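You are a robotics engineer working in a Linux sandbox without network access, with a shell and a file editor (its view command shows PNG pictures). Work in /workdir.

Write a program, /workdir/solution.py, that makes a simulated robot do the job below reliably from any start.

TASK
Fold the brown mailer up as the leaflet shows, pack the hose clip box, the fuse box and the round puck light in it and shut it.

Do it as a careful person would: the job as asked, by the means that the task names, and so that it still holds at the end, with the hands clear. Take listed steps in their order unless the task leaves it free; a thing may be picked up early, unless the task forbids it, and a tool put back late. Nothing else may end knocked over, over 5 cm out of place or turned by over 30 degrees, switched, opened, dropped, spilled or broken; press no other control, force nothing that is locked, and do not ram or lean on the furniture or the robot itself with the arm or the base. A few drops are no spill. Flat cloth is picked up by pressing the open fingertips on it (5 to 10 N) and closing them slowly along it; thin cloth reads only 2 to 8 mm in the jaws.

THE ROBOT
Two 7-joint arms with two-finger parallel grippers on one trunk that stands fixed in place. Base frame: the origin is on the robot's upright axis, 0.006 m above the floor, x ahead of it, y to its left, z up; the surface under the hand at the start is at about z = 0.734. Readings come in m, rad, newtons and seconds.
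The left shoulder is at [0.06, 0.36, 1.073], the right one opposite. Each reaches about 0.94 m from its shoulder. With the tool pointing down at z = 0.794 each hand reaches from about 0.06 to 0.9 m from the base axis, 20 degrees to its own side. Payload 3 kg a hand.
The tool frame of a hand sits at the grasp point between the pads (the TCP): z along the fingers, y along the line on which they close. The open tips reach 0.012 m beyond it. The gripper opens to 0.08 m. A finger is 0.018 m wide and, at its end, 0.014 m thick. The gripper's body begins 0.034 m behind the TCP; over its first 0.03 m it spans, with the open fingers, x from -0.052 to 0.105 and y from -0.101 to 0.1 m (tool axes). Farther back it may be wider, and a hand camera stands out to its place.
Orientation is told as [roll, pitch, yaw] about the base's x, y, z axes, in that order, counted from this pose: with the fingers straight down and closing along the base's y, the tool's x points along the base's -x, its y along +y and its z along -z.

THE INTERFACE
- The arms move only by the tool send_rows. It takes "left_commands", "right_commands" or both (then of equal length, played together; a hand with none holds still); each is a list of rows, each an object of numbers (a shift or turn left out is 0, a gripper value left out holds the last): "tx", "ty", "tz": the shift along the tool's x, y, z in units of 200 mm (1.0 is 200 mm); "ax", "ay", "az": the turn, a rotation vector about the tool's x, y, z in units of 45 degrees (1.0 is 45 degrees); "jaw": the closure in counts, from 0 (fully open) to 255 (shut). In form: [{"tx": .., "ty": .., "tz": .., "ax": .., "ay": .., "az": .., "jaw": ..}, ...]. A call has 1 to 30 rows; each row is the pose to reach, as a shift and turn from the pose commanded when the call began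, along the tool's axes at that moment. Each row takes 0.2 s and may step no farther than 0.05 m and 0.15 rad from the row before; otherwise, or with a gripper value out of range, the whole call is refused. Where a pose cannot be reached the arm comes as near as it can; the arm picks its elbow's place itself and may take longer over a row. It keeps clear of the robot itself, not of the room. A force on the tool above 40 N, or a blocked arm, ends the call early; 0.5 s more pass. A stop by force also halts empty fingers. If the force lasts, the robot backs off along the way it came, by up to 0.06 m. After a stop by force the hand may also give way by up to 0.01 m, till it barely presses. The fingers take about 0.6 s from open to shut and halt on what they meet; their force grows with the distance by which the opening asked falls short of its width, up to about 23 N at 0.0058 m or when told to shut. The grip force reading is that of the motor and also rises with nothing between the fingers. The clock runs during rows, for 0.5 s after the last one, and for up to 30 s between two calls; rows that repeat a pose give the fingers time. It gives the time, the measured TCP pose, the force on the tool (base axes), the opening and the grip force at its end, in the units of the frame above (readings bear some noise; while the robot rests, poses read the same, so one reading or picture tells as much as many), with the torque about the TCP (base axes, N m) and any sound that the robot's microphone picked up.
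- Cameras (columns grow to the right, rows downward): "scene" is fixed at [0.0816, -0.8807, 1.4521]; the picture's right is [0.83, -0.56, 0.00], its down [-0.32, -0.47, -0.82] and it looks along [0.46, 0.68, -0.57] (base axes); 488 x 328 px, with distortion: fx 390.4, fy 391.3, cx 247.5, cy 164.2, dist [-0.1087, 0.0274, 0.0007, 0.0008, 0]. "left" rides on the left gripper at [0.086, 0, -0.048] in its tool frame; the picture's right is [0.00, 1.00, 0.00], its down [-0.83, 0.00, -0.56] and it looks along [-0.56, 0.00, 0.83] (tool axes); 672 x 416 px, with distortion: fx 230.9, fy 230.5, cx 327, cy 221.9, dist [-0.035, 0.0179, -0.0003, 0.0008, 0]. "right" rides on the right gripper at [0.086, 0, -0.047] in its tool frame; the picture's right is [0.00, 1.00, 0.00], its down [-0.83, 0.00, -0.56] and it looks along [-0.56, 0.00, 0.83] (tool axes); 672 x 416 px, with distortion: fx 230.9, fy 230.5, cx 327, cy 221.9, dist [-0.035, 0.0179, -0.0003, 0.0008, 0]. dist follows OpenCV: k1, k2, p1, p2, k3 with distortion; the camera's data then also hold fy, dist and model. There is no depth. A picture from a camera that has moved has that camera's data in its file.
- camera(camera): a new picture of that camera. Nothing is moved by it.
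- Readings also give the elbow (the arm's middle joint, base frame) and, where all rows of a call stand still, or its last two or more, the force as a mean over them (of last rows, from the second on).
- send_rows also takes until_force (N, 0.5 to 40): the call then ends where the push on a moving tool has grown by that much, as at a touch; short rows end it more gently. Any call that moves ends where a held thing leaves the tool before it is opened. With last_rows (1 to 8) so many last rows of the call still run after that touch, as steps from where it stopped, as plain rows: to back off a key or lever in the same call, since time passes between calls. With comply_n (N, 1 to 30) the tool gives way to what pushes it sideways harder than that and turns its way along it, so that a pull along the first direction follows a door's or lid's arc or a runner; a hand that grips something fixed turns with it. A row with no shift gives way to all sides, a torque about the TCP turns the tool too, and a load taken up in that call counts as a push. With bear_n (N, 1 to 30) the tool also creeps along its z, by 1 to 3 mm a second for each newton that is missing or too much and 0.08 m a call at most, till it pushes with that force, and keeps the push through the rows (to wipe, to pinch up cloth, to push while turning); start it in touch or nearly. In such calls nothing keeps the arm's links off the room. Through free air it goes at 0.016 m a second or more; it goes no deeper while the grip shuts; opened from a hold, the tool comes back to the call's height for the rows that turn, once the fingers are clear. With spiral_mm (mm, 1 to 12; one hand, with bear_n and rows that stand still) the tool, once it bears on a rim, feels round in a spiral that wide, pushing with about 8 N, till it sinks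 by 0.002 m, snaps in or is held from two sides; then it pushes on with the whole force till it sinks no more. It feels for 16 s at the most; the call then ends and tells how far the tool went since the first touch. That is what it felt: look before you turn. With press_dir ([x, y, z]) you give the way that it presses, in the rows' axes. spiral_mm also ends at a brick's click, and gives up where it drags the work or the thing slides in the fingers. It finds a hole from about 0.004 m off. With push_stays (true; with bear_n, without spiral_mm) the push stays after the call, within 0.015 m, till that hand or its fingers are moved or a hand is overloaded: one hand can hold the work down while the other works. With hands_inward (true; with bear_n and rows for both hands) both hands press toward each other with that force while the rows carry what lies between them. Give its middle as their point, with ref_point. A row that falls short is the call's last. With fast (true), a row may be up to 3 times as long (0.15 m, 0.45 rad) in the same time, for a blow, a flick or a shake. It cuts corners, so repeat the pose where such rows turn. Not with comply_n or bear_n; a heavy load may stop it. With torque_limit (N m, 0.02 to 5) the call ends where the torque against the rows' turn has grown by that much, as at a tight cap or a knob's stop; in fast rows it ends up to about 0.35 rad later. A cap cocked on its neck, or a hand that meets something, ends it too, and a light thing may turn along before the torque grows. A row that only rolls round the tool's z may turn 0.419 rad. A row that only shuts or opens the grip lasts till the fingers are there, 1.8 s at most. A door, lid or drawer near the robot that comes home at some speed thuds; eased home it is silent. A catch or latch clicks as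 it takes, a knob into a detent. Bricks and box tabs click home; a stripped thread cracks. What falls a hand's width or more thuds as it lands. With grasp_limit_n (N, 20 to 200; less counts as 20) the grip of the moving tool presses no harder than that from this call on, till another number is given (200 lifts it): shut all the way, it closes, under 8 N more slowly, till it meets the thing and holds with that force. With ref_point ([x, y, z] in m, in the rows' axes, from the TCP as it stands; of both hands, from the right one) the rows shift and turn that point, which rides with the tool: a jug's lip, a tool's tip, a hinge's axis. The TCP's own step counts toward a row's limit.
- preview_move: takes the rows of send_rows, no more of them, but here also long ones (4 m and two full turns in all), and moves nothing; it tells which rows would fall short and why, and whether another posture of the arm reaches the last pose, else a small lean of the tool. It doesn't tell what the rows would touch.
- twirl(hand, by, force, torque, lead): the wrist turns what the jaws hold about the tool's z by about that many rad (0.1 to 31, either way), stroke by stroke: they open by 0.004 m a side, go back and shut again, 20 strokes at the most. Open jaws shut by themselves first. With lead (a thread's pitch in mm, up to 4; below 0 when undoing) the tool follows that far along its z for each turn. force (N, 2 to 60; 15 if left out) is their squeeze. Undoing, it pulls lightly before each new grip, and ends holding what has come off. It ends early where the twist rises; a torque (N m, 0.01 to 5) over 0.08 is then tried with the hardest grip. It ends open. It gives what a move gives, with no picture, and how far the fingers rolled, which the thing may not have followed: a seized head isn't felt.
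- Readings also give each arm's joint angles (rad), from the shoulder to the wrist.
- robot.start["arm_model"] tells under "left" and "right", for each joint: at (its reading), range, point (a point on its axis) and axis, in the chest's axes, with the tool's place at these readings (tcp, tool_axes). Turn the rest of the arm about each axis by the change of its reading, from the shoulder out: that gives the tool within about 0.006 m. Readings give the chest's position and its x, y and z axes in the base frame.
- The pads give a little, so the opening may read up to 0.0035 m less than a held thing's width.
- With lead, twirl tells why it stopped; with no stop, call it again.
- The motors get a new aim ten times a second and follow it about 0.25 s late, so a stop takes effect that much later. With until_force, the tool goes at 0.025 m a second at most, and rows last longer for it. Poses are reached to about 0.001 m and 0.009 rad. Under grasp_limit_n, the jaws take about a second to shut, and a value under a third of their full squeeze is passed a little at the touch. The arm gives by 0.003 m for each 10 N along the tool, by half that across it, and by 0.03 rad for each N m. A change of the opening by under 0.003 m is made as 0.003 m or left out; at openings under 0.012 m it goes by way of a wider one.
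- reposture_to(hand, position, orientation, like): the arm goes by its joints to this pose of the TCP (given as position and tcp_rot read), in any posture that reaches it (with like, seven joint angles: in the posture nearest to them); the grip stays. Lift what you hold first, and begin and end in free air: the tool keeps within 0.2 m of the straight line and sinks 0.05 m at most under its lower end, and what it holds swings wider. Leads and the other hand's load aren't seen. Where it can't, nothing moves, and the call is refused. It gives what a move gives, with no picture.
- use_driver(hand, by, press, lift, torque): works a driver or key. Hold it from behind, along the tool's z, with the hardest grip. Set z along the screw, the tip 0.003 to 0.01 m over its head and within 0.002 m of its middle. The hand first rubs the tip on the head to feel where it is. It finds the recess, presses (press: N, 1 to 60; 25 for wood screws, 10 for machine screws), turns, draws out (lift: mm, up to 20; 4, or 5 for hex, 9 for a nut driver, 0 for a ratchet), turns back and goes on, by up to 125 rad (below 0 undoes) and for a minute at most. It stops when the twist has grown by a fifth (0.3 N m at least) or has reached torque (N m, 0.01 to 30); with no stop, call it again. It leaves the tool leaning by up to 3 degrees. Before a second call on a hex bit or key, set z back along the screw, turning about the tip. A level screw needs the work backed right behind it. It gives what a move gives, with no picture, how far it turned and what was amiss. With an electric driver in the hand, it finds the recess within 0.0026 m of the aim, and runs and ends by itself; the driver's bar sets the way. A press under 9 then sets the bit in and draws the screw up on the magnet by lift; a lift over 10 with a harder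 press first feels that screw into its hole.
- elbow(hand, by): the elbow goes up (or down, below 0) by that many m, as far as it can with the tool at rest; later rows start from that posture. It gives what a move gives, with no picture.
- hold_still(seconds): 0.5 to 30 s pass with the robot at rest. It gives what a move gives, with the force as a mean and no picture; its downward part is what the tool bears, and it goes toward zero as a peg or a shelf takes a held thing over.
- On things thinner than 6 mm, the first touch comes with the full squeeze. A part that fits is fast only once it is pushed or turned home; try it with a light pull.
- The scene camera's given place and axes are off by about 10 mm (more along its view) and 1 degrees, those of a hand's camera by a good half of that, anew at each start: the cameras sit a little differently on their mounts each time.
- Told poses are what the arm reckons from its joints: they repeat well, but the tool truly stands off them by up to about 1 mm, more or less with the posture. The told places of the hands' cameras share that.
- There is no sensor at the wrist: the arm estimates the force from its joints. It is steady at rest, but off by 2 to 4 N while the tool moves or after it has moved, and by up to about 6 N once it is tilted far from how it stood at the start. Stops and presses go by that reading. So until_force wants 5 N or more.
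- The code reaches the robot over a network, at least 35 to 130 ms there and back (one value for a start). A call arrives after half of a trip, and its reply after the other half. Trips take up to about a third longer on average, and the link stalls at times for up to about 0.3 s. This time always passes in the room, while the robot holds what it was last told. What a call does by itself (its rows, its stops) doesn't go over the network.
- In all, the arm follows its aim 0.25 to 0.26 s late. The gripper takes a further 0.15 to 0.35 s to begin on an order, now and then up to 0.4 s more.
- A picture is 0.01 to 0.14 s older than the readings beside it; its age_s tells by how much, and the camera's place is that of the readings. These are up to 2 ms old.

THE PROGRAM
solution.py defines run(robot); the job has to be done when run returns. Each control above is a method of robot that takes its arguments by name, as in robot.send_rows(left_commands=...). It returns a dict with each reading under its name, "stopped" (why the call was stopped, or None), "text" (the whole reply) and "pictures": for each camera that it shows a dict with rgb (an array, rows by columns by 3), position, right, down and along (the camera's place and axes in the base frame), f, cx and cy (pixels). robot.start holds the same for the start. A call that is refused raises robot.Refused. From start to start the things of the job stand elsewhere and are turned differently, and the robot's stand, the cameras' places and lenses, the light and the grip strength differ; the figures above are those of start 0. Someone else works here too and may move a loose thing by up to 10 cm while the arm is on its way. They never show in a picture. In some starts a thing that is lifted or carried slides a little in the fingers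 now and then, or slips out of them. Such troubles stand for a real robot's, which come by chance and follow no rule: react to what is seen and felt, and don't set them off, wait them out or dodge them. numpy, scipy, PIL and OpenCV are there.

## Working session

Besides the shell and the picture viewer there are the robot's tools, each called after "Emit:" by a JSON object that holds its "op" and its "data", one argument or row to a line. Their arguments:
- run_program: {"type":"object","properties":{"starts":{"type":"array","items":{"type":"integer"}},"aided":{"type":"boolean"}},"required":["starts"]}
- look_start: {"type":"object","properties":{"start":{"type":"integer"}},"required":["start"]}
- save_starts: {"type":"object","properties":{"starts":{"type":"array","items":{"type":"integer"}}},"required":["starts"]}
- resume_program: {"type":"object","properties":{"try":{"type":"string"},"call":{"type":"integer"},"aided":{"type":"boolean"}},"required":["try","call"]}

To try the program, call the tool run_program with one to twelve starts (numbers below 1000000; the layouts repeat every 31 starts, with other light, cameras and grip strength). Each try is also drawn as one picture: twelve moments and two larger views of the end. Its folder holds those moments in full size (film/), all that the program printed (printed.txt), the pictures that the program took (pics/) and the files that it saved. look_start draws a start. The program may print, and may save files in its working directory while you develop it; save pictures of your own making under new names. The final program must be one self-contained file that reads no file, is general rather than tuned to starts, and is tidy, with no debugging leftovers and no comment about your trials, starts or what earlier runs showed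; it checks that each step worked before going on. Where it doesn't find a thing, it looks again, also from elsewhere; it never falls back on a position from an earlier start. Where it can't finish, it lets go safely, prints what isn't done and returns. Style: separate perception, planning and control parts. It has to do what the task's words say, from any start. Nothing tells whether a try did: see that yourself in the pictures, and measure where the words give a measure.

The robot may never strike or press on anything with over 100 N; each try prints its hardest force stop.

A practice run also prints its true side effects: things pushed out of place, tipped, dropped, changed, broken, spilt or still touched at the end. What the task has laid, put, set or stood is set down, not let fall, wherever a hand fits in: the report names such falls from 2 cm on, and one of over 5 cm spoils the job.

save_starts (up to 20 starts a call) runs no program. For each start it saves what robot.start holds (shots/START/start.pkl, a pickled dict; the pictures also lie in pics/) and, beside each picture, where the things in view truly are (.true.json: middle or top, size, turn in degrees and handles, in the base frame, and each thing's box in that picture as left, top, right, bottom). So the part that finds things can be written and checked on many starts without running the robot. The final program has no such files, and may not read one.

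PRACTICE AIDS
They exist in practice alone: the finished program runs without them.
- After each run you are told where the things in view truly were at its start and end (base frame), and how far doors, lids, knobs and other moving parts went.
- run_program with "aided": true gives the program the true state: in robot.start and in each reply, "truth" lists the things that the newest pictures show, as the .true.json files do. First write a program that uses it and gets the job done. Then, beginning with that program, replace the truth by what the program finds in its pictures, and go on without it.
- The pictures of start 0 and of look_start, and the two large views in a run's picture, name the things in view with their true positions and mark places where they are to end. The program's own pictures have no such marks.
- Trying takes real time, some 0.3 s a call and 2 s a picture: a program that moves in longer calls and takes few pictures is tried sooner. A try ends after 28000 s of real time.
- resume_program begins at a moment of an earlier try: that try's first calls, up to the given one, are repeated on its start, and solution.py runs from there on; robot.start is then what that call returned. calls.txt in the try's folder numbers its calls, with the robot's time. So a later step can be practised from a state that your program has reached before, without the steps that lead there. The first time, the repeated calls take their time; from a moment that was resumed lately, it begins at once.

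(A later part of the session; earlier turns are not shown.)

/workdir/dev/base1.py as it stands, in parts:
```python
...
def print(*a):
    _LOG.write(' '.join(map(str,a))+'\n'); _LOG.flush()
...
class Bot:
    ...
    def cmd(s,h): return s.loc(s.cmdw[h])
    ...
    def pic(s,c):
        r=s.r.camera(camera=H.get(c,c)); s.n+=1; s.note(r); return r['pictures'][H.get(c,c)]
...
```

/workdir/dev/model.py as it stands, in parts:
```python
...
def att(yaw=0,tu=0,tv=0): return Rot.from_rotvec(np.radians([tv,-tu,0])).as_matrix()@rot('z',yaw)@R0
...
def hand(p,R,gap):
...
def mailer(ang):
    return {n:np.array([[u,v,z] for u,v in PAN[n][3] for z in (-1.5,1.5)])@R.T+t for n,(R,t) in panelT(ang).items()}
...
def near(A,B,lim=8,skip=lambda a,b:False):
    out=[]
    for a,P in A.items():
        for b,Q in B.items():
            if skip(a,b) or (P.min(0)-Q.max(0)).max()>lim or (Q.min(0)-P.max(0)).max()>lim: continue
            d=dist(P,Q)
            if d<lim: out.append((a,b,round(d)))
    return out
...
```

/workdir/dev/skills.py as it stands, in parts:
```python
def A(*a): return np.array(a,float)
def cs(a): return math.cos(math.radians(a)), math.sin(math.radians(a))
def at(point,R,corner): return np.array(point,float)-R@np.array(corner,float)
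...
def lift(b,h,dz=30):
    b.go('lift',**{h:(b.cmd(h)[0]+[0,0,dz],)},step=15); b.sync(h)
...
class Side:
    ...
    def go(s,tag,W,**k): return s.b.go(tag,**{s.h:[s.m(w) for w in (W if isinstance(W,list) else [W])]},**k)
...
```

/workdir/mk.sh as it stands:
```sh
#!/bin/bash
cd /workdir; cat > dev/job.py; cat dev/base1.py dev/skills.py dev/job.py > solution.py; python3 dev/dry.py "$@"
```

```bash
cd /workdir && cat dev/model.py; cat /tmp/t.py; ls runs dev
```

```text
"""offline geometry: Franka arms, hands, mailer; mm"""
import numpy as np, math, cv2
from scipy.spatial.transform import Rotation as Rot
from scipy.spatial import ConvexHull
R0=np.diag([-1.,1,-1])
def rot(ax,d): return Rot.from_euler(ax,d,degrees=True).as_matrix()
def att(yaw=0,tu=0,tv=0): return Rot.from_rotvec(np.radians([tv,-tu,0])).as_matrix()@rot('z',yaw)@R0
DH=[(0,333,0),(0,0,-90),(0,316,90),(82.5,0,90),(-82.5,384,-90),(0,0,90),(88,0,90)]
def std(h,q):
    s=-1 if h=='L' else 1
    return np.array([s*q[0],q[1],s*q[2],-q[3],s*q[4],q[5]+math.pi/2*0+OFF6,s*q[6]])
OFF6=0
def frames(h,q):
    s=-1 if h=='L' else 1
    th=[s*q[0],q[1],s*q[2],-q[3],s*q[4],math.pi-q[5],s*q[6]]
    T=np.eye(4); T[:3,3]=[60,360 if h=='L' else -360,740]; out=[]
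    for (a,d,al),t in zip(DH,th):
        ca,sa=math.cos(math.radians(al)),math.sin(math.radians(al)); c,s_=math.cos(t),math.sin(t)
        T=T@np.array([[c,-s_,0,a],[s_*ca,c*ca,-sa,-d*sa],[s_*sa,c*sa,ca,d*ca],[0,0,0,1]]); out.append(T)
    E=np.diag([-1.,-1,1,1]); E[2,3]=207; out.append(T@E)
    return out
LIM=np.array([[-2.86234,2.86234],[-1.72788,1.72788],[-2.86234,2.86234],[0.10472,3.03687],[-2.86234,2.86234],[-0.57596,3.12414],[-3.64774,2.07694]])
QH=np.array([0.5,0.2,0,2.2,0,0.7,0.])
def ik(h,p,R,q0=None,q3=0.):
    best=None
    for q7 in ([0,-1.6,-3,1.5] if q0 is None else [None]):
        q=QH.copy() if q0 is None else np.array(q0,float)
        if q7 is not None: q[6]=q7
        for it in range(80):
            F=frames(h,q); T=F[-1]
            e=np.r_[(p-T[:3,3])/300,Rot.from_matrix(R@T[:3,:3].T).as_rotvec()]
            J=np.array([np.r_[np.cross(f[:3,2],T[:3,3]-f[:3,3])/300,f[:3,2]] for f in F[:7]]).T*np.array([1,1,1,-1,1,-1,1])*(np.array([-1,1,-1,1,-1,1,-1]) if h=='L' else 1)
            J,e2=(J,e) if q3 is None else (np.vstack([J,[0,0,.05,0,0,0,0]]),np.r_[e,.05*(q3-q[2])])
            dq=np.linalg.solve(J.T@J+1e-4*np.eye(7),J.T@e2); dq*=min(1,.4/np.abs(dq).max())
            q=np.clip(q+dq,LIM[:,0],LIM[:,1])
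            if np.abs(dq).max()<1e-5: break
        err=np.linalg.norm(e)
        if best is None or err<best[1]-1e-4: best=(q,err)
    return best
CAPS=[('l3',2,(0,0,-220),(0,0,-70),60),('l4',3,(0,0,-60),(0,0,60),60),('l5a',4,(0,0,-310),(0,0,-210),58),('l5b',4,(0,80,-200),(0,80,-40),32),
      ('l56',4,(0,-10,0),(0,80,0),50),('l7',6,(0,0,-45),(0,0,70),46),('bump',7,(0,-30,-125),(0,-62,-125),28)]
def caps(h,q):
    F=frames(h,q); return [(n,(F[i]@[*a,1])[:3],(F[i]@[*b,1])[:3],r) for n,i,a,b,r in CAPS]
def box(x,y,z): return np.array([[a,b,c] for a in x for b in y for c in z],float)
def hand(p,R,gap):
    g=gap/2; P={}
    for s,n in ((1,'+'),(-1,'-')):
        P['tip'+n]=box((-9,9),(s*g,s*(g+14)),(-6,12))
        P['fin'+n]=np.vstack([box((-9,9),(s*(g+4),s*(g+14)),(-6,)),box((-10.5,10.5),(s*g,s*(g+26)),(-34,))])
    P['body']=np.vstack([box((-17,17),(-97,97),(-34,)),box((-22,22),(-102,102),(-42,-98)),box((-31,31),(-35,35),(-70,-104))])
    P['block']=box((-54,-26),(-11,11),(-40,-90)); P['cam']=box((73,106),(-13,13),(-44,-84))
    P['stalk']=np.vstack([box((28,),(-8,8),(-84,-100)),box((78,),(-8,8),(-62,-76))])
    P['l7']=np.array([[45*math.cos(a),45*math.sin(a),z] for a in np.arange(12)*math.pi/6 for z in (-102,-290)])
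    P['bump']=box((-28,28),(-88,-30),(-104,-150))
    return {k:v@R.T+p for k,v in P.items()}
def mirror(P): return [(u,-v) for u,v in P]
def rect(u0,u1,v0,v1): return [(u0,v0),(u1,v0),(u1,v1),(u0,v1)]
PAN={'base':(None,None,None,rect(-64,64,-103.4,103.4)),
 'F':('base',(-64,0),(0,1),rect(-131.5,-64,-101,101)),'B':('base',(64,0),(0,-1),rect(64,132,-101,101)),
 'lid':('B',(132,0),(0,-1),rect(132,256.7,-93,93)),
 'tuck':('lid',(256.7,0),(0,-1),[(256.7,88),(300,88),(313,82),(319,68),(319,-68),(313,-82),(300,-88),(256.7,-88)])}
ear=[(66,100),(66,158),(70,162),(114,162),(127,136),(130,100)]
for S,s in (('L',1),('R',-1)):
    m=(lambda P:P) if s>0 else mirror
    PAN[S+'fe']=('F',(0,s*100),(s,0),m([(-u,v) for u,v in ear])); PAN[S+'be']=('B',(0,s*100),(s,0),m(ear))
    PAN[S+'o']=('base',(0,s*103.4),(s,0),m(rect(-64,64,103.4,171.3))); PAN[S+'t']=(S+'o',(0,s*171.3),(s,0),m(rect(-60,60,171.3,178)))
    PAN[S+'i']=(S+'t',(0,s*178),(s,0),m([(-60,178),(60,178),(57,245),(-57,245)]))
    PAN[S+'w']=('lid',(0,s*92),(s,0),m([(135,92),(137,104),(146,121),(162,136),(188,152),(230,152),(251,92)]))
def panelT(ang):
    T={}
    for n,(par,piv,ax,_) in PAN.items():
        if par is None: T[n]=(np.eye(3),np.array([0,0,1.5])); continue
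        R=Rot.from_rotvec(np.r_[ax,0]*math.radians(ang.get(n,0))).as_matrix(); pv=np.r_[piv,0.]
        Rp,tp=T[par]; T[n]=(Rp@R,tp+Rp@(pv-R@pv))
    return T
def mailer(ang):
    return {n:np.array([[u,v,z] for u,v in PAN[n][3] for z in (-1.5,1.5)])@R.T+t for n,(R,t) in panelT(ang).items()}
from scipy.optimize import nnls
def dist(A,B):
    """distance between convex hulls"""
    D=(A[:,None]-B[None]).reshape(-1,3); w=1e4
    x,_=nnls(np.vstack([D.T,np.full(len(D),w)]),np.r_[0,0,0,w],maxiter=2000); return np.linalg.norm(D.T@x)
def near(A,B,lim=8,skip=lambda a,b:False):
    out=[]
    for a,P in A.items():
        for b,Q in B.items():
            if skip(a,b) or (P.min(0)-Q.max(0)).max()>lim or (Q.min(0)-P.max(0)).max()>lim: continue
            d=dist(P,Q)
            if d<lim: out.append((a,b,round(d)))
    return out
def armgap(qL,qR):
    o=[(dist(np.array([a,b]),np.array([c,d]))-r-s,n,m) for n,a,b,r in caps('L',qL) for m,c,d,s in caps('R',qR)]
    for h,q,g,qq in (('L',qL,'R',qR),('R',qR,'L',qL)):
        T=frames(h,q)[-1]; Hd=hand(T[:3,3],T[:3,:3],0)
        for k in ('body','cam','block'):
            o+=[(dist(Hd[k],np.array([c,d]))-s,h+k,m) for m,c,d,s in caps(g,qq)]
    return sorted(o)
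def draw(bodies,views=((180,20),(270,15),(180,89.9)),centre=(0,0,80),scale=0.8,size=(520,420),label=''):
    ims=[]
    for az,el in views:
        d=np.array([math.cos(math.radians(az))*math.cos(math.radians(el)),math.sin(math.radians(az))*math.cos(math.radians(el)),math.sin(math.radians(el))])
        r=np.cross([0,0,1],d); r/=np.linalg.norm(r); u=np.cross(d,r)
        im=np.full((size[1],size[0],3),235,np.uint8); zb=np.full(im.shape[:2],-1e9); Y,X=np.mgrid[:size[1],:size[0]]
        for P,col in bodies:
            Q=(P-centre)@np.array([r,-u,d]).T*scale+[size[0]/2,size[1]/2,0]; hull=ConvexHull(Q)
            for s,e in zip(hull.simplices,hull.equations):
                if e[2]<1e-2: continue
                m=np.zeros(zb.shape,np.uint8); cv2.fillConvexPoly(m,np.round(Q[s,:2]).astype(np.int32),1); m=m>0
                z=np.clip(-(e[0]*X[m]+e[1]*Y[m]+e[3])/e[2],Q[s,2].min(),Q[s,2].max()); k=z>zb[m]
                yy,xx=Y[m][k],X[m][k]; zb[yy,xx]=z[k]; im[yy,xx]=np.array(col)*(0.6+0.4*(e[:3]@[-.35,-.6,.72]))
        ed=np.abs(cv2.Laplacian(np.maximum(zb,-999),cv2.CV_64F))>3; im[ed]//=2
        ims.append(im)
    cv2.putText(ims[0],label,(5,15),0,0.5,(0,0,0))
    return np.hstack(ims)
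def scene(ang,hands):
    B=[(P,(90,160,210) if n[1:] not in ('fe','be','w') else (70,190,230)) for n,P in mailer(ang).items()]
    for h,x in hands.items(): B+=[(P,(220,170,150) if h=='L' else (150,210,150)) for P in hand(*x).values()]
    return B
import sys; sys.path.insert(0,'/workdir/dev')
from model import *
exec(open('/workdir/dev/skills.py').read())
hold=(A(-64,-80,54),att(90,0,20),3)
for e in (-22,-10,0,10,20,30,40,50,60,70,80,90,110,130,140,146):
    ang=dict(F=90,B=86,tuck=20,Lfe=-10,Lbe=max(e,-9),Rfe=-10,Rbe=-10)
    H=back_ear(e); q=ik('L',H[0]+[530,0,745],H[1])[0]; qr=ik('R',hold[0]+[530,0,745],hold[1])[0]
    print(e,H[0].round(),near(hand(*H),mailer(ang),10),near(hand(*H),hand(*hold),20),q[4:6].round(2),round(armgap(q,qr)[0][0]))
print(near(hand(*hold),mailer(ang),10),qr.round(2))
dev:
base0.py
base1.py
dry.py
geo.py
job.py
model.py
mont.py
ortho.py
skills.py

runs:
003_start0
004_start13
005_start13
006_start13
007_start13
008_start13
009_start13
010_start13
011_start13
012_start13
013_start13
014_start13
015_start0
016_start1
016_start13
016_start16
016_start17
016_start20
016_start28
016_start44
016_start75
017_start13
018_start13
019_start13
020_start13
021_start13
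022_start8
023_start8
024_start8
025_start8
026_start8
027_start8
028_start8
029_start8
030_start8
031_start8
032_start8
033_start8
034_start8
035_start8
036_start8
037_start8
038_start8
039_start8
040_start8
041_start8
```

```bash
cd /workdir && cat dev/dry.py; for r in 022 024 025 027 028 029 030 041; do echo "== $r"; sed -n '/^N0=/,$p' runs/${r}_start8/solution.py; done; ls runs/041_start8 runs/041_start8/pics runs/041_start8/film; ls pics start0/pics
```

```text
"""kinematic dry run of solution.py: python3 dev/dry.py START | RUNDIR CALL"""
import sys,json,pickle,os,importlib.util
sys.path.insert(0,'/workdir/dev')
from model import *
N={'L':'left','R':'right'}
class Mock:
    class Refused(Exception): pass
    def __init__(s,start):
        s.start=start; s.truth=start['truth']; s.t=0; s.n=0
        s.q={h:np.array(start[N[h]+'_joint angles']) for h in 'LR'}
        s.P={h:(np.array(start[N[h]+'_position'])*1000,Rot.from_euler('xyz',start[N[h]+'_tcp_rot']).as_matrix()@R0) for h in 'LR'}
        s.g={h:start[N[h]+'_finger_gap']*1000 for h in 'LR'}
        s.zt=[t for t in s.truth if t['name']=='brown mailer'][0]['foot_top_z'][0]*1000
    def reply(s,stop=None):
        r={'stopped':stop,'text':'','t':s.t,'truth':s.truth,'pictures':{}}
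        for h in 'LR':
            n=N[h]; r[n+'_position']=list(s.P[h][0]/1000); r[n+'_tcp_rot']=list(Rot.from_matrix(s.P[h][1]@R0).as_euler('xyz'))
            r[n+'_wrist_force']=[0,0,0]; r[n+'_moment']=[0,0,0]; r[n+'_finger_gap']=s.g[h]/1000; r[n+'_joint angles']=list(s.q[h]); r[n+'_grasp_force']=0
        return r
    def low(s,h): return min((P[:,2].min()-s.zt,k) for k,P in hand(*s.P[h],s.g[h]).items())
    def send_rows(s,**kw):
        s.n+=1; rows={h:kw[N[h]+'_commands'] for h in 'LR' if N[h]+'_commands' in kw}; P0=dict(s.P); W={}; stop=None
        def warn(k,v,txt):
            if k not in W or v<W[k][0]: W[k]=(v,txt)
        n=len(next(iter(rows.values()))); lastchk=None
        for i in range(n):
            for h,rr in rows.items():
                r=rr[i]; p,R=P0[h]
                s.P[h]=(p+R@np.array([r.get(k,0) for k in ('tx','ty','tz')])*200,R@Rot.from_rotvec(np.array([r.get(k,0) for k in ('ax','ay','az')])*math.pi/4).as_matrix())
                if 'jaw' in r: s.g[h]=80*(1-r['jaw']/255)
                lo=s.low(h)
                if 'until_force' in kw and lo[0]<0: stop='touch'; s.P[h]=(s.P[h][0]-[0,0,lo[0]],s.P[h][1])
                elif lo[0]<(-1.5 if lo[1][:3]=='tip' else 3): warn('table'+h,lo[0],f'{h}{lo[1]} z={lo[0]:.0f}')
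            s.t+=0.2
            key=np.r_[[np.r_[s.P[h][0],200*s.P[h][1].ravel()] for h in 'LR']]
            if lastchk is None or np.abs(key-lastchk).max()>8 or i==n-1 or stop:
                lastchk=key
                for h in rows:
                    s.q[h],e=ik(h,*s.P[h],s.q[h],None)
                    m=np.minimum(s.q[h]-LIM[:,0],LIM[:,1]-s.q[h])
                    if e>0.004: warn('ik'+h,-e,f'{h} IK err {e:.3f} row {i} q={s.q[h].round(2).tolist()}')
                    elif m.min()<0.08: warn('lim'+h,m.min(),f'{h} near limit j{m.argmin()+1}')
                g=armgap(s.q['L'],s.q['R'])[0]
                if g[0]<25: warn('arm',g[0],f'arms {g[0]:.0f} {g[1]}-{g[2]} row {i}')
                for a,b,d in near(hand(*s.P['L'],s.g['L']),hand(*s.P['R'],s.g['R']),12): warn('hand',d,f'hands {d} L{a}-R{b} row {i}')
            if stop: break
        f=sys._getframe(1); tag=f.f_locals.get('tag','')
        while f.f_back and f.f_code.co_name in ('go','play','move','_send','send','touch','press','lift'): f=f.f_back
        if W: print(f'call {s.n} {f.f_code.co_name}:{tag}:','; '.join(v[1] for v in W.values()))
        return s.reply(stop)
    def hold_still(s,seconds): s.n+=1; s.t+=seconds; return s.reply()
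    def camera(s,camera): s.n+=1; return {'truth':s.truth,'pictures':{camera:None}}
    def reposture_to(s,hand,position,orientation,like=None):
        s.n+=1; h=hand[0].upper(); s.P[h]=(np.array(position)*1000,Rot.from_euler('xyz',orientation).as_matrix()@R0); s.q[h],e=ik(h,*s.P[h],like,like[2])
        if e>0.004: print('reposture IK err',e)
        return s.reply()
if __name__=='__main__':
    if len(sys.argv)==2:
        st=pickle.load(open(f'/workdir/shots/{sys.argv[1]}/start.pkl','rb')); st['truth']=json.load(open(f'/workdir/shots/{sys.argv[1]}/pics/000_scene.true.json'))['things']
    else:
        import glob
        L=pickle.load(open(glob.glob(f'/workdir/runs/{sys.argv[1]}*')[0]+'/log.pkl','rb'))[2]; st=[r for r in L if r['n']<=int(sys.argv[2])][-1]
    os.makedirs('/tmp/dry',exist_ok=True); os.chdir('/tmp/dry')
    sp=importlib.util.spec_from_file_location('sol','/workdir/solution.py'); m=importlib.util.module_from_spec(sp); sp.loader.exec_module(m)
    m.DRY=True; R=Mock(st); m.run(R); print('dry: calls',R.n,'time',round(R.t))
== 022
== 024
N0=13
def job(b):
    v=55
    Rp=att(-90,8); c=(0,-14*np.sign(Rp[0,1]),12); z0=0.5
    def W(u,z,v=v): return (at([u,v,z0+z],Rp,c),Rp,0)
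    b.quiet=True
    lift(b,'R',30)
    Rh=att(90,0,8)
    b.go('hold',R=[([100,-100,130],att(90)),([190,-55,80],Rh),([190,-55,20],)])
    press(b,'R',20)
    b.go('totuck',L=[([0,260,200],),([250,240,150],),W(328,80,150),W(328,60),W(328,5)])
    b.quiet=False
    touch(b,'L',[0,0,-10]); z0=(b.meas('L')[0]+Rp@c)[2]
    def T(a,r,dz=0): return W(256.7+r*cs(a)[0],r*cs(a)[1]+dz)
    b.go('in',L=T(0,57),step=1.5)
    b.go('arc',L=[T(a,57) for a in range(3,25,3)],step=4)
    b.go('arc',L=[T(a,57) for a in range(27,52,3)],step=4)
    b.go('rel',L=T(40,80),step=5)
== 025
N0=22
def job(b):
    v=20; z0=0.5
    Rp=att(-90,8); c=(0,-14*np.sign(Rp[0,1]),12)
    def W(p,lean=8): R=att(-90,lean); return (at([p[0],v,z0+max(p[1],0.5)],R,c),R,0)
    b.quiet=True
    lift(b,'R',30)
    Rh=att(90,0,10)
    b.go('hold',R=[([150,-215,100],),([0,-215,70],Rh),([0,-215,20],)])
    press(b,'R',20)
    b.quiet=False
    b.go('re',L=[W((324,40)),W((324,1))])
    def E(B): k=min(B,22); return W(chain(B,.72*k,20+.27*k,255)-[0,18])
    b.go('a',L=[E(B) for B in range(0,11,2)],step=6)
    b.go('a',L=[E(B) for B in range(12,23,2)],step=10)
    b.go('a',L=[E(B) for B in range(25,36,5)],step=10)
    b.go('a',L=[E(B) for B in range(40,51,5)],step=10); need(b,'B',30)
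    def Fc(B,d): return W(chain(B,16*(d-68)/d/.72,20+6*max(d-193,0)/62,d),max(0,8-(B-50)/5))
    b.go('b',L=[Fc(B,235) for B in range(55,76,5)],step=20)
    b.go('b',L=[Fc(B,235) for B in range(80,101,5)],step=20)
    b.go('c',L=[Fc(B,d) for B,d in ((105,225),(110,210),(115,195),(120,185),(125,170))],step=15)
    b.go('c',L=[Fc(B,d) for B,d in ((130,155),(135,140),(140,125))],step=10)
    b.go('c',L=[Fc(B,d) for B,d in ((144,115),(148,110))],step=8)
    b.wait(7); b.pic('scene')
    b.go('rel',L=[Fc(B,d) for B,d in ((140,125),(130,155),(120,185),(110,210),(100,225),(90,235),(80,235),(70,235),(60,235))],step=20)
    lift(b,'L',60)
== 027
N0=26
def job(b):
    v=20; z0=0.5
    Rp=att(-90,8); c=(0,-14*np.sign(Rp[0,1]),12)
    def W(p,lean=8): R=att(-90,lean); return (at([p[0],v,z0+max(p[1],0.5)],R,c),R,0)
    def E(B): k=min(B,22); return W(chain(B,.72*k,32-.2*k,255)-[2,18])
    b.go('a',L=[W(chain(0,0,t,255)-[2,18]) for t in (18,23,28,32)],step=3); b.go('a',L=[E(B) for B in range(1,5)],step=6); b.go('a',L=[E(B) for B in range(6,11,2)],step=8); need(b,'B',3)
    b.go('a',L=[E(B) for B in range(12,23,2)],step=10)
    b.go('a',L=[E(B) for B in range(25,36,5)],step=10)
    b.go('a',L=[E(B) for B in range(40,51,5)],step=10); need(b,'B',30)
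    def Fc(B,d): return W(chain(B,16*(d-68)/d/.72,20+6*max(d-193,0)/62,d),max(0,8-(B-50)/5))
    b.go('b',L=[Fc(B,235) for B in range(55,76,5)],step=20)
    b.go('b',L=[Fc(B,235) for B in range(80,101,5)],step=20)
    b.go('c',L=[Fc(B,d) for B,d in ((105,225),(110,210),(115,195),(120,185),(125,170))],step=15)
    b.go('c',L=[Fc(B,d) for B,d in ((130,155),(135,140),(140,125))],step=10)
    b.go('c',L=[Fc(B,d) for B,d in ((144,115),(148,110))],step=8)
    b.wait(7); b.pic('scene')
    b.go('rel',L=[Fc(B,d) for B,d in ((140,125),(130,155),(120,185),(110,210),(100,225),(90,235),(80,235),(70,235),(60,235))],step=20)
    lift(b,'L',60)
== 028
N0=34
def job(b):
    v=20; z0=0.5
    Rp=att(-90); s=np.sign(Rp[0,1])
    def W(p,g=80): return (at([p[0],v,z0+p[1]],Rp,(0,-(14+g/2)*s,12)),Rp,g)
    def Fc(B,d,g=80): return W(chain(B,4+8*max(d-68,0)/d/.72,20+8*max(d-193,0)/42,d),g)
    b.go('b',L=[Fc(B,235,0) for B in range(105,136,5)],step=20)
    b.go('open',L=[Fc(135,235,g) for g in range(10,81,10)],step=3)
    b.go('c',L=[Fc(135,d) for d in (200,185,150)],step=8)
    b.go('c',L=[Fc(136,d) for d in (120,90,70,54)],step=8)
    b.go('c',L=[Fc(B,54) for B in (140,144,149)],step=3)
    b.wait(6)
    b.go('rel',L=[([120,v,70],),([200,v,150],)],step=15)
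    b.pic('scene')
== 029
N0=42
def job(b):
    b.quiet=True
    lift(b,'R',30)
    Rh=att(90,0,15); w=back_ear(-19)
    b.go('hold',R=[([0,-215,120],),([-66,-90,120],Rh,40),([-66,-78,54],)],L=[([200,280,150],)])
    b.go('grip',R=(None,None,0),rest=3)
    b.quiet=False
    carry(b,'R',.54,0); pressdown(b,'R',15)
    b.go('tobe',L=[(w[0]+[0,80,60],w[1],w[2]),(w[0]+[0,50,0],),w])
    b.pic('left')
    b.go('be',L=[back_ear(e) for e in range(-10,41,10)],step=12)
    b.go('be',L=[back_ear(e) for e in range(50,91,10)],step=12)
    b.go('be',L=[back_ear(e) for e in range(96,147,10)],step=12)
    b.wait(5)
    b.go('rel',L=[back_ear(e) for e in (130,110,90,80)],step=15)
    lift(b,'L',40)
    w=front_ear(-25)
    b.go('tofe',L=[([-20,130,110],att(0),0),(w[0]+[0,0,50],),w])
    b.go('fe',L=[front_ear(e) for e in range(-20,91,10)],step=12)
    b.go('fe',L=[front_ear(e) for e in range(92,153,10)],step=12)
    b.wait(5)
    b.go('rel',L=[front_ear(e) for e in (140,120,100,92,90,75)],step=15)
    lift(b,'L',80); b.pic('left')
== 030
N0=62
def job(b):
    z0=.5; Rn=att(-90)
    def N(p): return (A(p[0]+14,40,p[1]+12),Rn,0)
    b.go('tonudge',L=[([-20,260,200],),([210,260,260],Rn),N((190,215))])
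    b.go('nudge',L=[N(chain(70,0,21,230)),N(chain(80,5,24,232)),N(chain(92,9,26,232))],step=15)
    b.go('back',L=[N(chain(80,5,24,232)),N((150,235)),([164,260,250],)],step=25)
    Rp=att(0); g=56; c=(0,-(g/2+14),12); u=-35
    def W(p): return (at([u,p[0],z0+p[1]],Rp,c),Rp,g)
    b.quiet=True
    b.go('pre',L=[W((256,200)),W((256,6))]); b.pic('left')
    touch(b,'L',[0,0,-10]); z0=b.meas('L')[0][2]-12
    def E(a,r=66,d=0): return W(A(175,0)+A(r*cs(a)[0],r*cs(a)[1]-d))
    b.go('in',L=E(0,71),step=2)
    b.quiet=False
    b.go('in',L=E(0),step=1)
    b.go('arc',L=[E(a,66+a/25) for a in range(3,46,3)],step=4); need(b,'Li',10)
    b.go('arc',L=[E(a,68+(a-45)/10,(a-45)/2) for a in range(50,71,5)],step=4)
    b.go('rel',L=[W((225,45)),W((250,35)),W((250,8))],step=10)
    u=-12
    b.go('re',L=[W((250,8)),W(side_pt(0,18,40,67)-[0,30])],step=8)
    for o in (10,25): b.go('o%d'%o,L=W(side_pt(o,20,50,67)-[0,24]),step=8)
    for o in (50,70,90): b.go('o%d'%o,L=[W(side_pt(a,20,50+(a-20)/4,48)) for a in (o-10,o)],step=8)
    for z in (70,50,30): b.go('down',L=W((46,z)),step=5)
    for gg in (40,30,22,16,12,9,0):
        b.quiet=True; b.go('shift',L=([u,min(100,105-gg/2),z0+42],),step=4); b.quiet=False; b.go('close',L=(None,None,gg),rest=2)
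    b.go('open',L=(None,None,40),rest=3)
    lift(b,'L',80); b.pic('left')
== 041
N0=126
def job(b):
    b.go('away',R=([-80,-230,130],))
    hold_front(b,1); pressdown(b,'L',15); b.pic('right')
    ears(b,-1,False); roll(b,-1); b.pic('scene')
runs/041_start8:
calls.txt
film
film.png
log.pkl
out.txt
pics
printed.txt
solution.py

runs/041_start8/film:
00_267s.png
01_281s.png
02_299s.png
03_316s.png
04_332s.png
05_353s.png
06_353s.png
07_374s.png
08_394s.png
09_416s.png
10_416s.png
11_416s.png

runs/041_start8/pics:
181_right.json
181_right.png
220_scene.json
220_scene.png
pics:
a.png
b.png
sheet0.png
sheet1.png

start0/pics:
000_left.json
000_left.png
000_right.json
000_right.png
000_scene.json
000_scene.png
```

```bash
cd /workdir && cat dev/ortho.py dev/mont.py; cat runs/041_start8/out.txt | cut -c1-200
```

```text
import pickle,numpy as np,cv2
def proj(c,P):
    d=P-c['position']; x=d@c['right']/(d@c['along']); y=d@c['down']/(d@c['along'])
    k1,k2,p1,p2,k3=c['dist']; r2=x*x+y*y; k=1+k1*r2+k2*r2*r2+k3*r2**3
    return np.stack([c['cx']+c['f']*(x*k+2*p1*x*y+p2*(r2+2*x*x)),c['cy']+c['fy']*(y*k+p1*(r2+2*y*y)+2*p2*x*y)],-1)
if __name__=='__main__':
    S=pickle.load(open('runs/003_start0/shots.pkl','rb'))
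    print(S['b0']['truth'][:3])
    res=0.00033
    u=np.arange(0.335,-0.145,-res); v=np.arange(0.26,-0.03,-res)
    U,V=np.meshgrid(u,v,indexing='ij'); P=np.stack([U+0.3783,V+0.0098,0*U+0.7368],-1)
    out=np.zeros(U.shape+(3,),np.uint8); best=np.full(U.shape,9.)
    for n in ['b0','b1','b2']:
        c=S[n]['pictures']['left']; q=proj(c,P).astype(np.float32)
        im=cv2.remap(c['rgb'],q[...,0],q[...,1],cv2.INTER_CUBIC)
        d=np.linalg.norm(P[...,:2]-c['position'][:2]+[0.02,0],axis=-1); m=d<best; out[m]=im[m]; best[m]=d[m]
    for a in range(-140,335,10):
        r=int((0.335-a/1000)/res); cv2.line(out,(0,r),(12,r),(255,255,255)); cv2.putText(out,str(a),(12,r+4),0,0.35,(255,255,255))
        for b in range(-20,260,10):
            c=int((0.26-b/1000)/res); out[r-1:r+1,c-1:c+1]=(0,0,255)
    for b in range(-20,260,10):
        c=int((0.26-b/1000)/res); cv2.putText(out,str(b),(c-8,10),0,0.3,(255,255,255))
    cv2.imwrite('pics/a.png',out[...,::-1])
import sys
from PIL import Image
def mont(out,files,cols=2,scale=1.0,rot=0):
    ims=[Image.open(f).convert('RGB') for f in files]
    ims=[i.rotate(rot,expand=True) for i in ims]
    ims=[i.resize((int(i.width*scale),int(i.height*scale)),Image.LANCZOS) for i in ims]
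    w=max(i.width for i in ims);h=max(i.height for i in ims)
    W=Image.new('RGB',(w*cols,h*((len(ims)+cols-1)//cols)))
    for k,i in enumerate(ims): W.paste(i,((k%cols)*w,(k//cols)*h))
    W.save(out)
if __name__=='__main__':
    mont(sys.argv[1],sys.argv[5:],int(sys.argv[2]),float(sys.argv[3]),int(sys.argv[4]))
[127] away R(-81 -229 130.8) F(-1 1 -1) g29.8 |M -0 0 2 y0 t0| B=88 F=90 Lbe=90 Lfe=90 Li=91.2 Lo=89.6 Lt=88.2 Rfe=-10
[128] hold L(-65 78 53.7) F(2 1 1) g39.6 |M -0 0 2 y0 t0| B=88 F=90 Lbe=90 Lfe=90 Li=91.2 Lo=89.6 Lt=88.2 Rfe=-10
[129] jaw0.0 L(-65 78 53.9) F(1 1 1) g2.9 |M -1 0 2 y0 t0| B=88 F=90 Lbe=90 Lfe=90 Li=91.2 Lo=89.6 Lt=88.2 Rfe=-10
[130] bear L(-64 78 53.6) F(-3 2 14) g2.9 |M -1 0 2 y0 t0| B=88 F=90 Lbe=90 Lfe=90 Li=91.2 Lo=89.6 Lt=88.2 Rfe=-10
[132] tobe R(50 -159 27.8) F(-2 0 -1) g63.8 |M -0 0 2 y0 t0| F=90 Lbe=90 Lfe=90 Li=91.2 Lo=89.6 Lt=88.2 Rbe=-9
[133] be R(30 -52 59.8) F(-2 -0 -1) g26.2 |M 2 1 2 y1 t0| B=88 F=90 Lbe=90 Lfe=90 Li=91.2 Lo=89.6 Lt=88.2 Rbe=146
[134] wait L(-64 78 53.1) F(-3 -1 15) g2.9 R(29 -52 59.6) F(-2 -0 -1) g26.2 |M 2 1 2 y1 t0| B=88 F=90 Lbe=90 Lfe=90 Li=91.2 Lo=89.6 Lt=88.2 Rbe=146
[135] rel R(9 -101 59.1) F(-0 3 -0) g26.2 |M 1 0 2 y0 t0| F=90 Lbe=90 Lfe=90 Li=91.2 Lo=89.6 Lt=88.2 Rbe=85 Rfe=-10
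[136] lift R(9 -101 99.0) F(-2 2 -2) g26.2 |M 1 0 2 y0 t0| F=90 Lbe=90 Lfe=90 Li=91.2 Lo=89.6 Lt=88.2 Rbe=85 Rfe=-10
[137] tofe R(-94 -155 53.8) F(-2 2 2) g0.0 |M 1 0 2 y0 t0| F=90 Lbe=90 Lfe=90 Li=91.2 Lo=89.6 Lt=88.2 Rbe=85 Rfe=-10
[138] fe R(-31 -72 54.2) F(1 1 -2) g0.0 |M 1 0 2 y0 t0| B=88 F=90 Lbe=90 Lfe=90 Li=91.2 Lo=89.6 Lt=88.2 Rbe=85 Rfe=152
[139] wait L(-63 78 52.4) F(-1 -1 15) g2.9 R(-31 -72 54.4) F(1 1 -1) g0.0 |M 1 0 2 y0 t0| B=88 F=90 Lbe=90 Lfe=90 Li=91.2 Lo=89.6 Lt=88.2 Rbe=85 Rfe=151
[140] rel R(-22 -129 53.9) F(-3 1 1) g0.0 |M 1 0 2 y0 t0| F=90 Lbe=90 Lfe=90 Li=91.2 Lo=89.6 Lt=88.2 Rbe=85 Rfe=88
[141] pre R(-31 -301 16.9) F(-1 2 0) g55.9 |M 2 0 2 y0 t0| B=88 F=90 Lbe=90 Lfe=90 Li=91.2 Lo=89.6 Lt=88.2
[142] touch R(-32 -301 13.6) F(0 0 1) g55.9 |M 2 1 2 y0 t0| B=88 F=90 Lbe=90 Lfe=90 Li=91.2 Lo=89.6 Lt=88.2 stopped in row 9 (right hand): TOUCH
[143] in R(-30 -288 13.4) F(1 -8 1) g54.7 |M 2 1 2 y0 t0| B=88 F=90 Lbe=90 Lfe=90 Li=91.2 Lo=89.6 Lt=88.2
[144] arc R(-30 -265 65.4) F(-1 -6 3) g55.2 |M 2 1 2 y0 t0| B=88 F=90 Lbe=90 Lfe=90 Li=91.2 Lo=89.6 Lt=88.2 Rfe=88 Ri=31.1 Rt=16.2
[145] rel R(-31 -296 14.5) F(-1 2 0) g55.9 |M 2 1 2 y0 t0| B=88 F=90 Lbe=90 Lfe=90 Li=91.2 Lo=89.6 Lt=88.2 Ri=10.9 Rt=2.5
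[146] i R(-31 -243 70.1) F(-2 0 0) g55.6 |M 2 1 2 y0 t0| B=88 F=90 Lbe=90 Lfe=90 Li=91.2 Lo=89.6 Lt=88.2 Rfe=88 Ri=50.5 Ro=3.1 Rt=16.7
[147] i R(-12 -217 65.7) F(-3 -0 8) g55.8 |M 4 2 2 y1 t0| F=89 Lbe=90 Lfe=90 Li=91.2 Lo=89.6 Lt=88.2 Rbe=85 Rfe=88 Ri=85.7 Rt=7.6
[148] o R(-12 -163 100.9) F(-2 -1 1) g55.7 |M 3 2 2 y1 t0| F=89 Lbe=90 Lfe=90 Li=91.2 Lo=89.6 Lt=88.2 Rfe=88 Ri=84.2 Ro=38.5 Rt=13.7
[149] o R(-12 -97 88.8) F(-1 -0 2) g55.8 |M 3 2 2 y1 t0| F=89 Lfe=90 Li=91.2 Lo=89.6 Lt=88.2 Rbe=89 Rfe=89 Ri=87.7 Ro=80.6 Rt=13.3
[150] down R(-12 -99 53.4) F(-0 3 -0) g56.3 |M 2 0 2 y0 t0| F=89 Lbe=90 Lfe=90 Li=91.2 Lo=89.6 Lt=88.1 Rbe=89 Rfe=90 Ri=129.0 Ro=88.3 Rt=12.2
[151] pinch R(-12 -97 43.9) F(-2 4 -0) g10.7 |M 2 2 2 y0 t0| F=89 Lbe=90 Lfe=90 Li=91.2 Lo=89.6 Lt=88.1 Rbe=90 Rfe=90 Ri=126.7 Ro=90.5 Rt=48.8 stopped in row 8 (right hand): the held thing left the to
[152] open R(-12 -99 43.8) F(-2 3 0) g38.5 |M 2 1 2 y0 t0| F=90 Lbe=90 Lfe=90 Li=91.2 Lo=89.6 Lt=88.1 Rbe=90 Rfe=90 Ri=123.0 Ro=89.6 Rt=36.1
[153] bear R(-11 -96 37.8) F(-9 2 25) g38.4 |M 2 1 2 y0 t0| F=90 Lbe=90 Lfe=90 Li=91.2 Lo=89.6 Lt=88.1 Rbe=90 Rfe=90 Ri=67.4 Ro=89.0 Rt=91.1
[154] lift R(-12 -98 39.5) F(-1 2 0) g38.5 |M 2 1 2 y0 t0| F=90 Lbe=90 Lfe=90 Li=91.2 Lo=89.6 Lt=88.1 Rbe=90 Rfe=90 Ri=83.7 Ro=88.7 Rt=77.6
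[155] pinch R(-13 -99 43.0) F(1 7 0) g9.1 |M 2 1 2 y0 t0| F=90 Lbe=90 Lfe=90 Li=91.2 Lo=89.6 Lt=88.1 Rbe=90 Rfe=90 Ri=111.6 Ro=90.0 Rt=68.4
[156] jaw9.6 R(-12 -99 43.2) F(-1 6 1) g10.6 |M 2 0 2 y0 t0| F=90 Lbe=90 Lfe=90 Li=91.3 Lo=89.6 Lt=88.1 Rbe=90 Rfe=90 Ri=109.5 Ro=89.9 Rt=69.2
[157] bear R(-11 -99 39.7) F(-7 0 20) g10.4 |M 2 0 2 y0 t0| F=89 Lbe=90 Lfe=90 Li=91.3 Lo=89.6 Lt=88.1 Rbe=90 Rfe=90 Ri=109.2 Ro=90.0 Rt=69.5
[158] jaw10.2 R(-11 -99 39.7) F(-8 -1 22) g10.4 |M 2 0 2 y0 t0| F=89 Lbe=90 Lfe=90 Li=91.3 Lo=89.6 Lt=88.1 Rbe=90 Rfe=90 Ri=109.1 Ro=90.0 Rt=69.5
[159] bear R(-11 -99 39.7) F(-7 0 22) g10.4 |M 2 0 2 y0 t0| F=89 Lbe=90 Lfe=90 Li=91.3 Lo=89.6 Lt=88.1 Rbe=90 Rfe=90 Ri=109.2 Ro=89.9 Rt=69.4
[160] jaw9.0 R(-11 -99 39.7) F(-8 -1 23) g9.8 |M 2 0 2 y0 t0| F=89 Lbe=90 Lfe=90 Li=91.3 Lo=89.6 Lt=88.1 Rbe=90 Rfe=90 Ri=109.3 Ro=89.9 Rt=69.4
[161] bear R(-11 -99 39.7) F(-8 -0 22) g9.8 |M 2 0 2 y0 t0| F=89 Lbe=90 Lfe=90 Li=91.3 Lo=89.6 Lt=88.1 Rbe=90 Rfe=90 Ri=109.5 Ro=89.9 Rt=69.3
[162] jaw34.0 R(-11 -100 40.3) F(-1 2 1) g34.2 |M 2 0 2 y0 t0| F=89 Lbe=90 Lfe=90 Li=91.3 Lo=89.6 Lt=88.1 Rbe=90 Rfe=90 Ri=106.6 Ro=89.8 Rt=72.6
[163] bear R(-10 -98 37.7) F(-8 -1 24) g34.2 |M 3 0 2 y0 t0| F=89 Lbe=90 Lfe=90 Li=91.3 Lo=89.6 Lt=88.1 Rbe=90 Rfe=90 Ri=91.1 Ro=90.4 Rt=89.2 heard: click, click
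[164] lift R(-10 -99 105.3) F(-0 3 -0) g34.2 |M 3 0 2 y0 t0| F=90 Lfe=90 Li=91.3 Lo=89.6 Lt=88.1 Rbe=90 Rfe=90 Ri=91.2 Ro=89.6 Rt=88.2
```

```bash
cd /workdir && python3 dev/mont.py pics/a.png 2 1.0 0 runs/041_start8/film/11_416s.png runs/041_start8/film/10_416s.png start0/pics/000_scene.png runs/041_start8/pics/220_scene.png; tail -n 12 runs/022_start8/solution.py
```

```text
    fold_front(b)
    z0=b.z0; v=30
    Rp=att(-90,8); c=(0,-14*np.sign(Rp[0,1]),12)
    def W(u,z,v=v): return (at([u,v,z0+z],Rp,c),Rp,0)
    b.go('totuck',L=[([0,260,200],),([250,200,150],),W(328,80),W(328,5)])
    touch(b,'L',[0,0,-10]); z0=(b.meas('L')[0]+Rp@c)[2]
    def T(a,r,dz=0): return W(256.7+r*cs(a)[0],r*cs(a)[1]+dz)
    b.go('in',L=T(0,57),step=1.5)
    b.pic('left')
    b.go('arc',L=[T(a,56.5) for a in range(3,25,3)],step=4)
    b.go('arc',L=[T(a,56.5) for a in range(27,55,3)],step=4)
    b.go('rel',L=T(40,80),step=5)
```

View /workdir/pics/a.png

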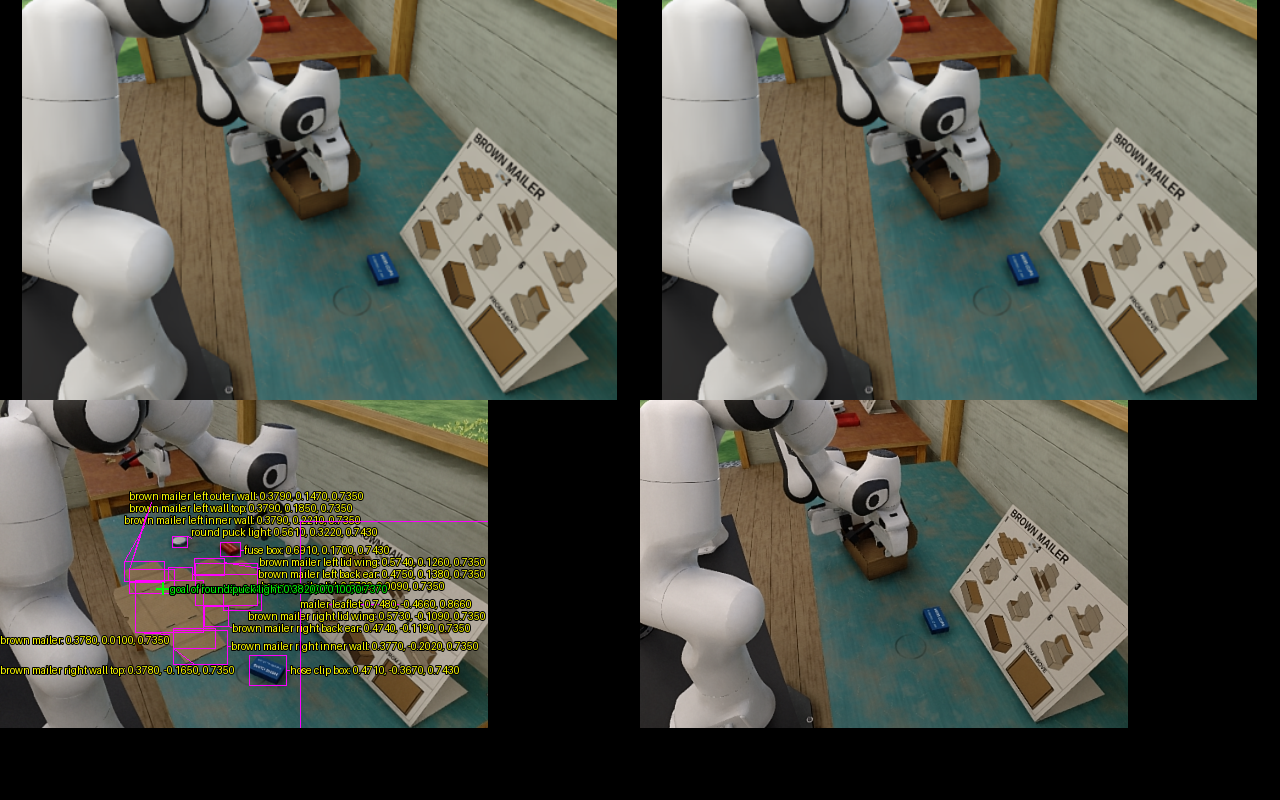

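```bash
cd /workdir && python3 - <<'E'
import json
t=json.load(open('shots/8/pics/000_scene.true.json'))
for x in t['things']:
    if 'brown mailer ' not in x['name']: print(x)
print({k:v for k,v in t.items() if k!='things'})
E
cat > /tmp/t.py <<'E'
import sys; sys.path.insert(0,'/workdir/dev')
from model import *
exec(open('/workdir/dev/skills.py').read())
ang=dict(F=89.5,B=88,lid=1,tuck=21,**{s+k:v for s in 'LR' for k,v in dict(fe=90,be=90,o=89.6,t=88,i=91).items()})
for v,lean,g,z in ((-52,-15,46,16),(-4,0,42,27),(48,15,56,17),(48,18,56,18)):
  for u in (0,-4):
    R=att(0,3,lean); H=(at([u,v,z],R,(0,0,12)),R,g+6)
    print(v,u,near(hand(*H),mailer(ang),9))
E
python3 /tmp/t.py
```

```text
{'name': 'brown mailer', 'centre': [0.459, 0.024, 0.746], 'size': [0.206, 0.128, 0.003], 'yaw': -94.0, 'tilt': 0, 'foot_top_z': [0.744, 0.747], 'box': [178, 137, 236, 184]}
{'name': 'hose clip box', 'centre': [0.568, -0.336, 0.754], 'size': [0.075, 0.046, 0.019], 'yaw': -102.0, 'tilt': 0, 'foot_top_z': [0.744, 0.763], 'box': [283, 206, 310, 234]}
{'name': 'fuse box', 'centre': [0.518, 0.345, 0.753], 'size': [0.068, 0.042, 0.018], 'yaw': -89.0, 'tilt': 0, 'foot_top_z': [0.744, 0.762], 'box': [181, 99, 199, 114]}
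{'name': 'round puck light', 'centre': [0.598, 0.283, 0.753], 'size': [0.056, 0.056, 0.018], 'yaw': -36.0, 'tilt': 0, 'foot_top_z': [0.744, 0.762], 'box': [207, 105, 222, 115]}
{'time_s': 0.0}
-52 0 [('tip+', 'base', 2), ('tip-', 'Rfe', 8), ('tip-', 'Rbe', 8), ('tip-', 'Ri', 4), ('fin-', 'Rt', 7), ('fin-', 'Ri', 6), ('body', 'Ro', 7), ('body', 'Rt', 3), ('body', 'Ri', 4)]
-52 -4 [('tip+', 'base', 2), ('tip-', 'Rfe', 8), ('tip-', 'Rbe', 8), ('tip-', 'Ri', 4), ('fin-', 'Rt', 7), ('fin-', 'Ri', 6), ('body', 'Ro', 7), ('body', 'Rt', 3), ('body', 'Ri', 4)]
-4 0 [('body', 'Lt', 4), ('body', 'Li', 4), ('body', 'Ro', 3), ('body', 'Rt', 1), ('body', 'Ri', 2)]
-4 -4 [('body', 'Lt', 4), ('body', 'Li', 4), ('body', 'Rfe', 9), ('body', 'Ro', 3), ('body', 'Rt', 1), ('body', 'Ri', 2)]
48 0 [('tip+', 'Lfe', 7), ('tip+', 'Lbe', 7), ('tip+', 'Li', 3), ('fin+', 'Lt', 7), ('fin+', 'Li', 5), ('tip-', 'base', 2), ('body', 'Lo', 9), ('body', 'Lt', 5), ('body', 'Li', 6)]
48 -4 [('tip+', 'Lfe', 7), ('tip+', 'Lbe', 7), ('tip+', 'Li', 3), ('fin+', 'Lt', 7), ('fin+', 'Li', 5), ('tip-', 'base', 2), ('body', 'Lo', 9), ('body', 'Lt', 5), ('body', 'Li', 6)]
48 0 [('tip+', 'Lfe', 8), ('tip+', 'Lbe', 8), ('tip+', 'Li', 4), ('fin+', 'Li', 8), ('tip-', 'base', 1)]
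48 -4 [('tip+', 'Lfe', 8), ('tip+', 'Lbe', 8), ('tip+', 'Li', 4), ('fin+', 'Li', 8), ('tip-', 'base', 1)]
```

```bash
cd /workdir && cat >> dev/skills.py <<'E'
def release(b,h,g=40,up=70):
    b.go('open',**{h:(b.cmd(h)[0]+[0,0,9],None,g)},rest=3); lift(b,h,up)
def pack(b,h,name,v,lean,w):
    t=b.truth[name]; p=b.Q.T@(A(*t['centre'])-b.O)*1000
    yaw=0 if 'puck' in name else (t['yaw']-math.degrees(math.atan2(b.Q[1,0],b.Q[0,0]))+(130 if h=='L' else 50))%180-(130 if h=='L' else 50)
    d=10 if lean else 11
    b.go('over',**{h:[([p[0],p[1],130],att(yaw),80),([p[0],p[1],12+d],)]})
    b.go('grip',**{h:(None,None,0)},opts=dict(grasp_limit_n=20))
    R=att(0,0,lean); z=3+d*cs(lean)[0]+w/2*abs(cs(lean)[1])+1 if lean else 27.5
    q=at([-2,v,z],R,(0,0,12))
    b.go('carry',**{h:[([p[0],p[1],115],),([q[0],q[1]*.9,115],R)]},step=25)
    b.go('lower',**{h:(q,)},step=10)
    b.go('open',**{h:(q-[0,2*np.sign(lean),0],None,w+7)},rest=3)
    b.go('up',**{h:([q[0],q[1]*.9,130],att(0))},step=15)
    t=b.truth.get(name); print(name,t and (b.Q.T@(A(*t['centre'])-b.O)*1000,t['yaw'],t['tilt']))
E
./mk.sh 041 165 <<'E'
N0=165
def job(b):
    T=dict(b.truth)
    b.go('away',R=([-60,-300,150],))
    release(b,'L')
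    b.go('away',L=([-60,300,150],att(0))); b.pic('left'); b.pic('right')
    pack(b,'R','hose clip box',-50,-15,46)
    b.go('away',R=([-60,-300,150],))
    pack(b,'L','round puck light',49,15,56)
    pack(b,'L','fuse box',-3,0,42)
    b.go('look',L=([-40,0,200],att(0,-15))); b.pic('left')
E
```

```text
dry: calls 27 time 37
```

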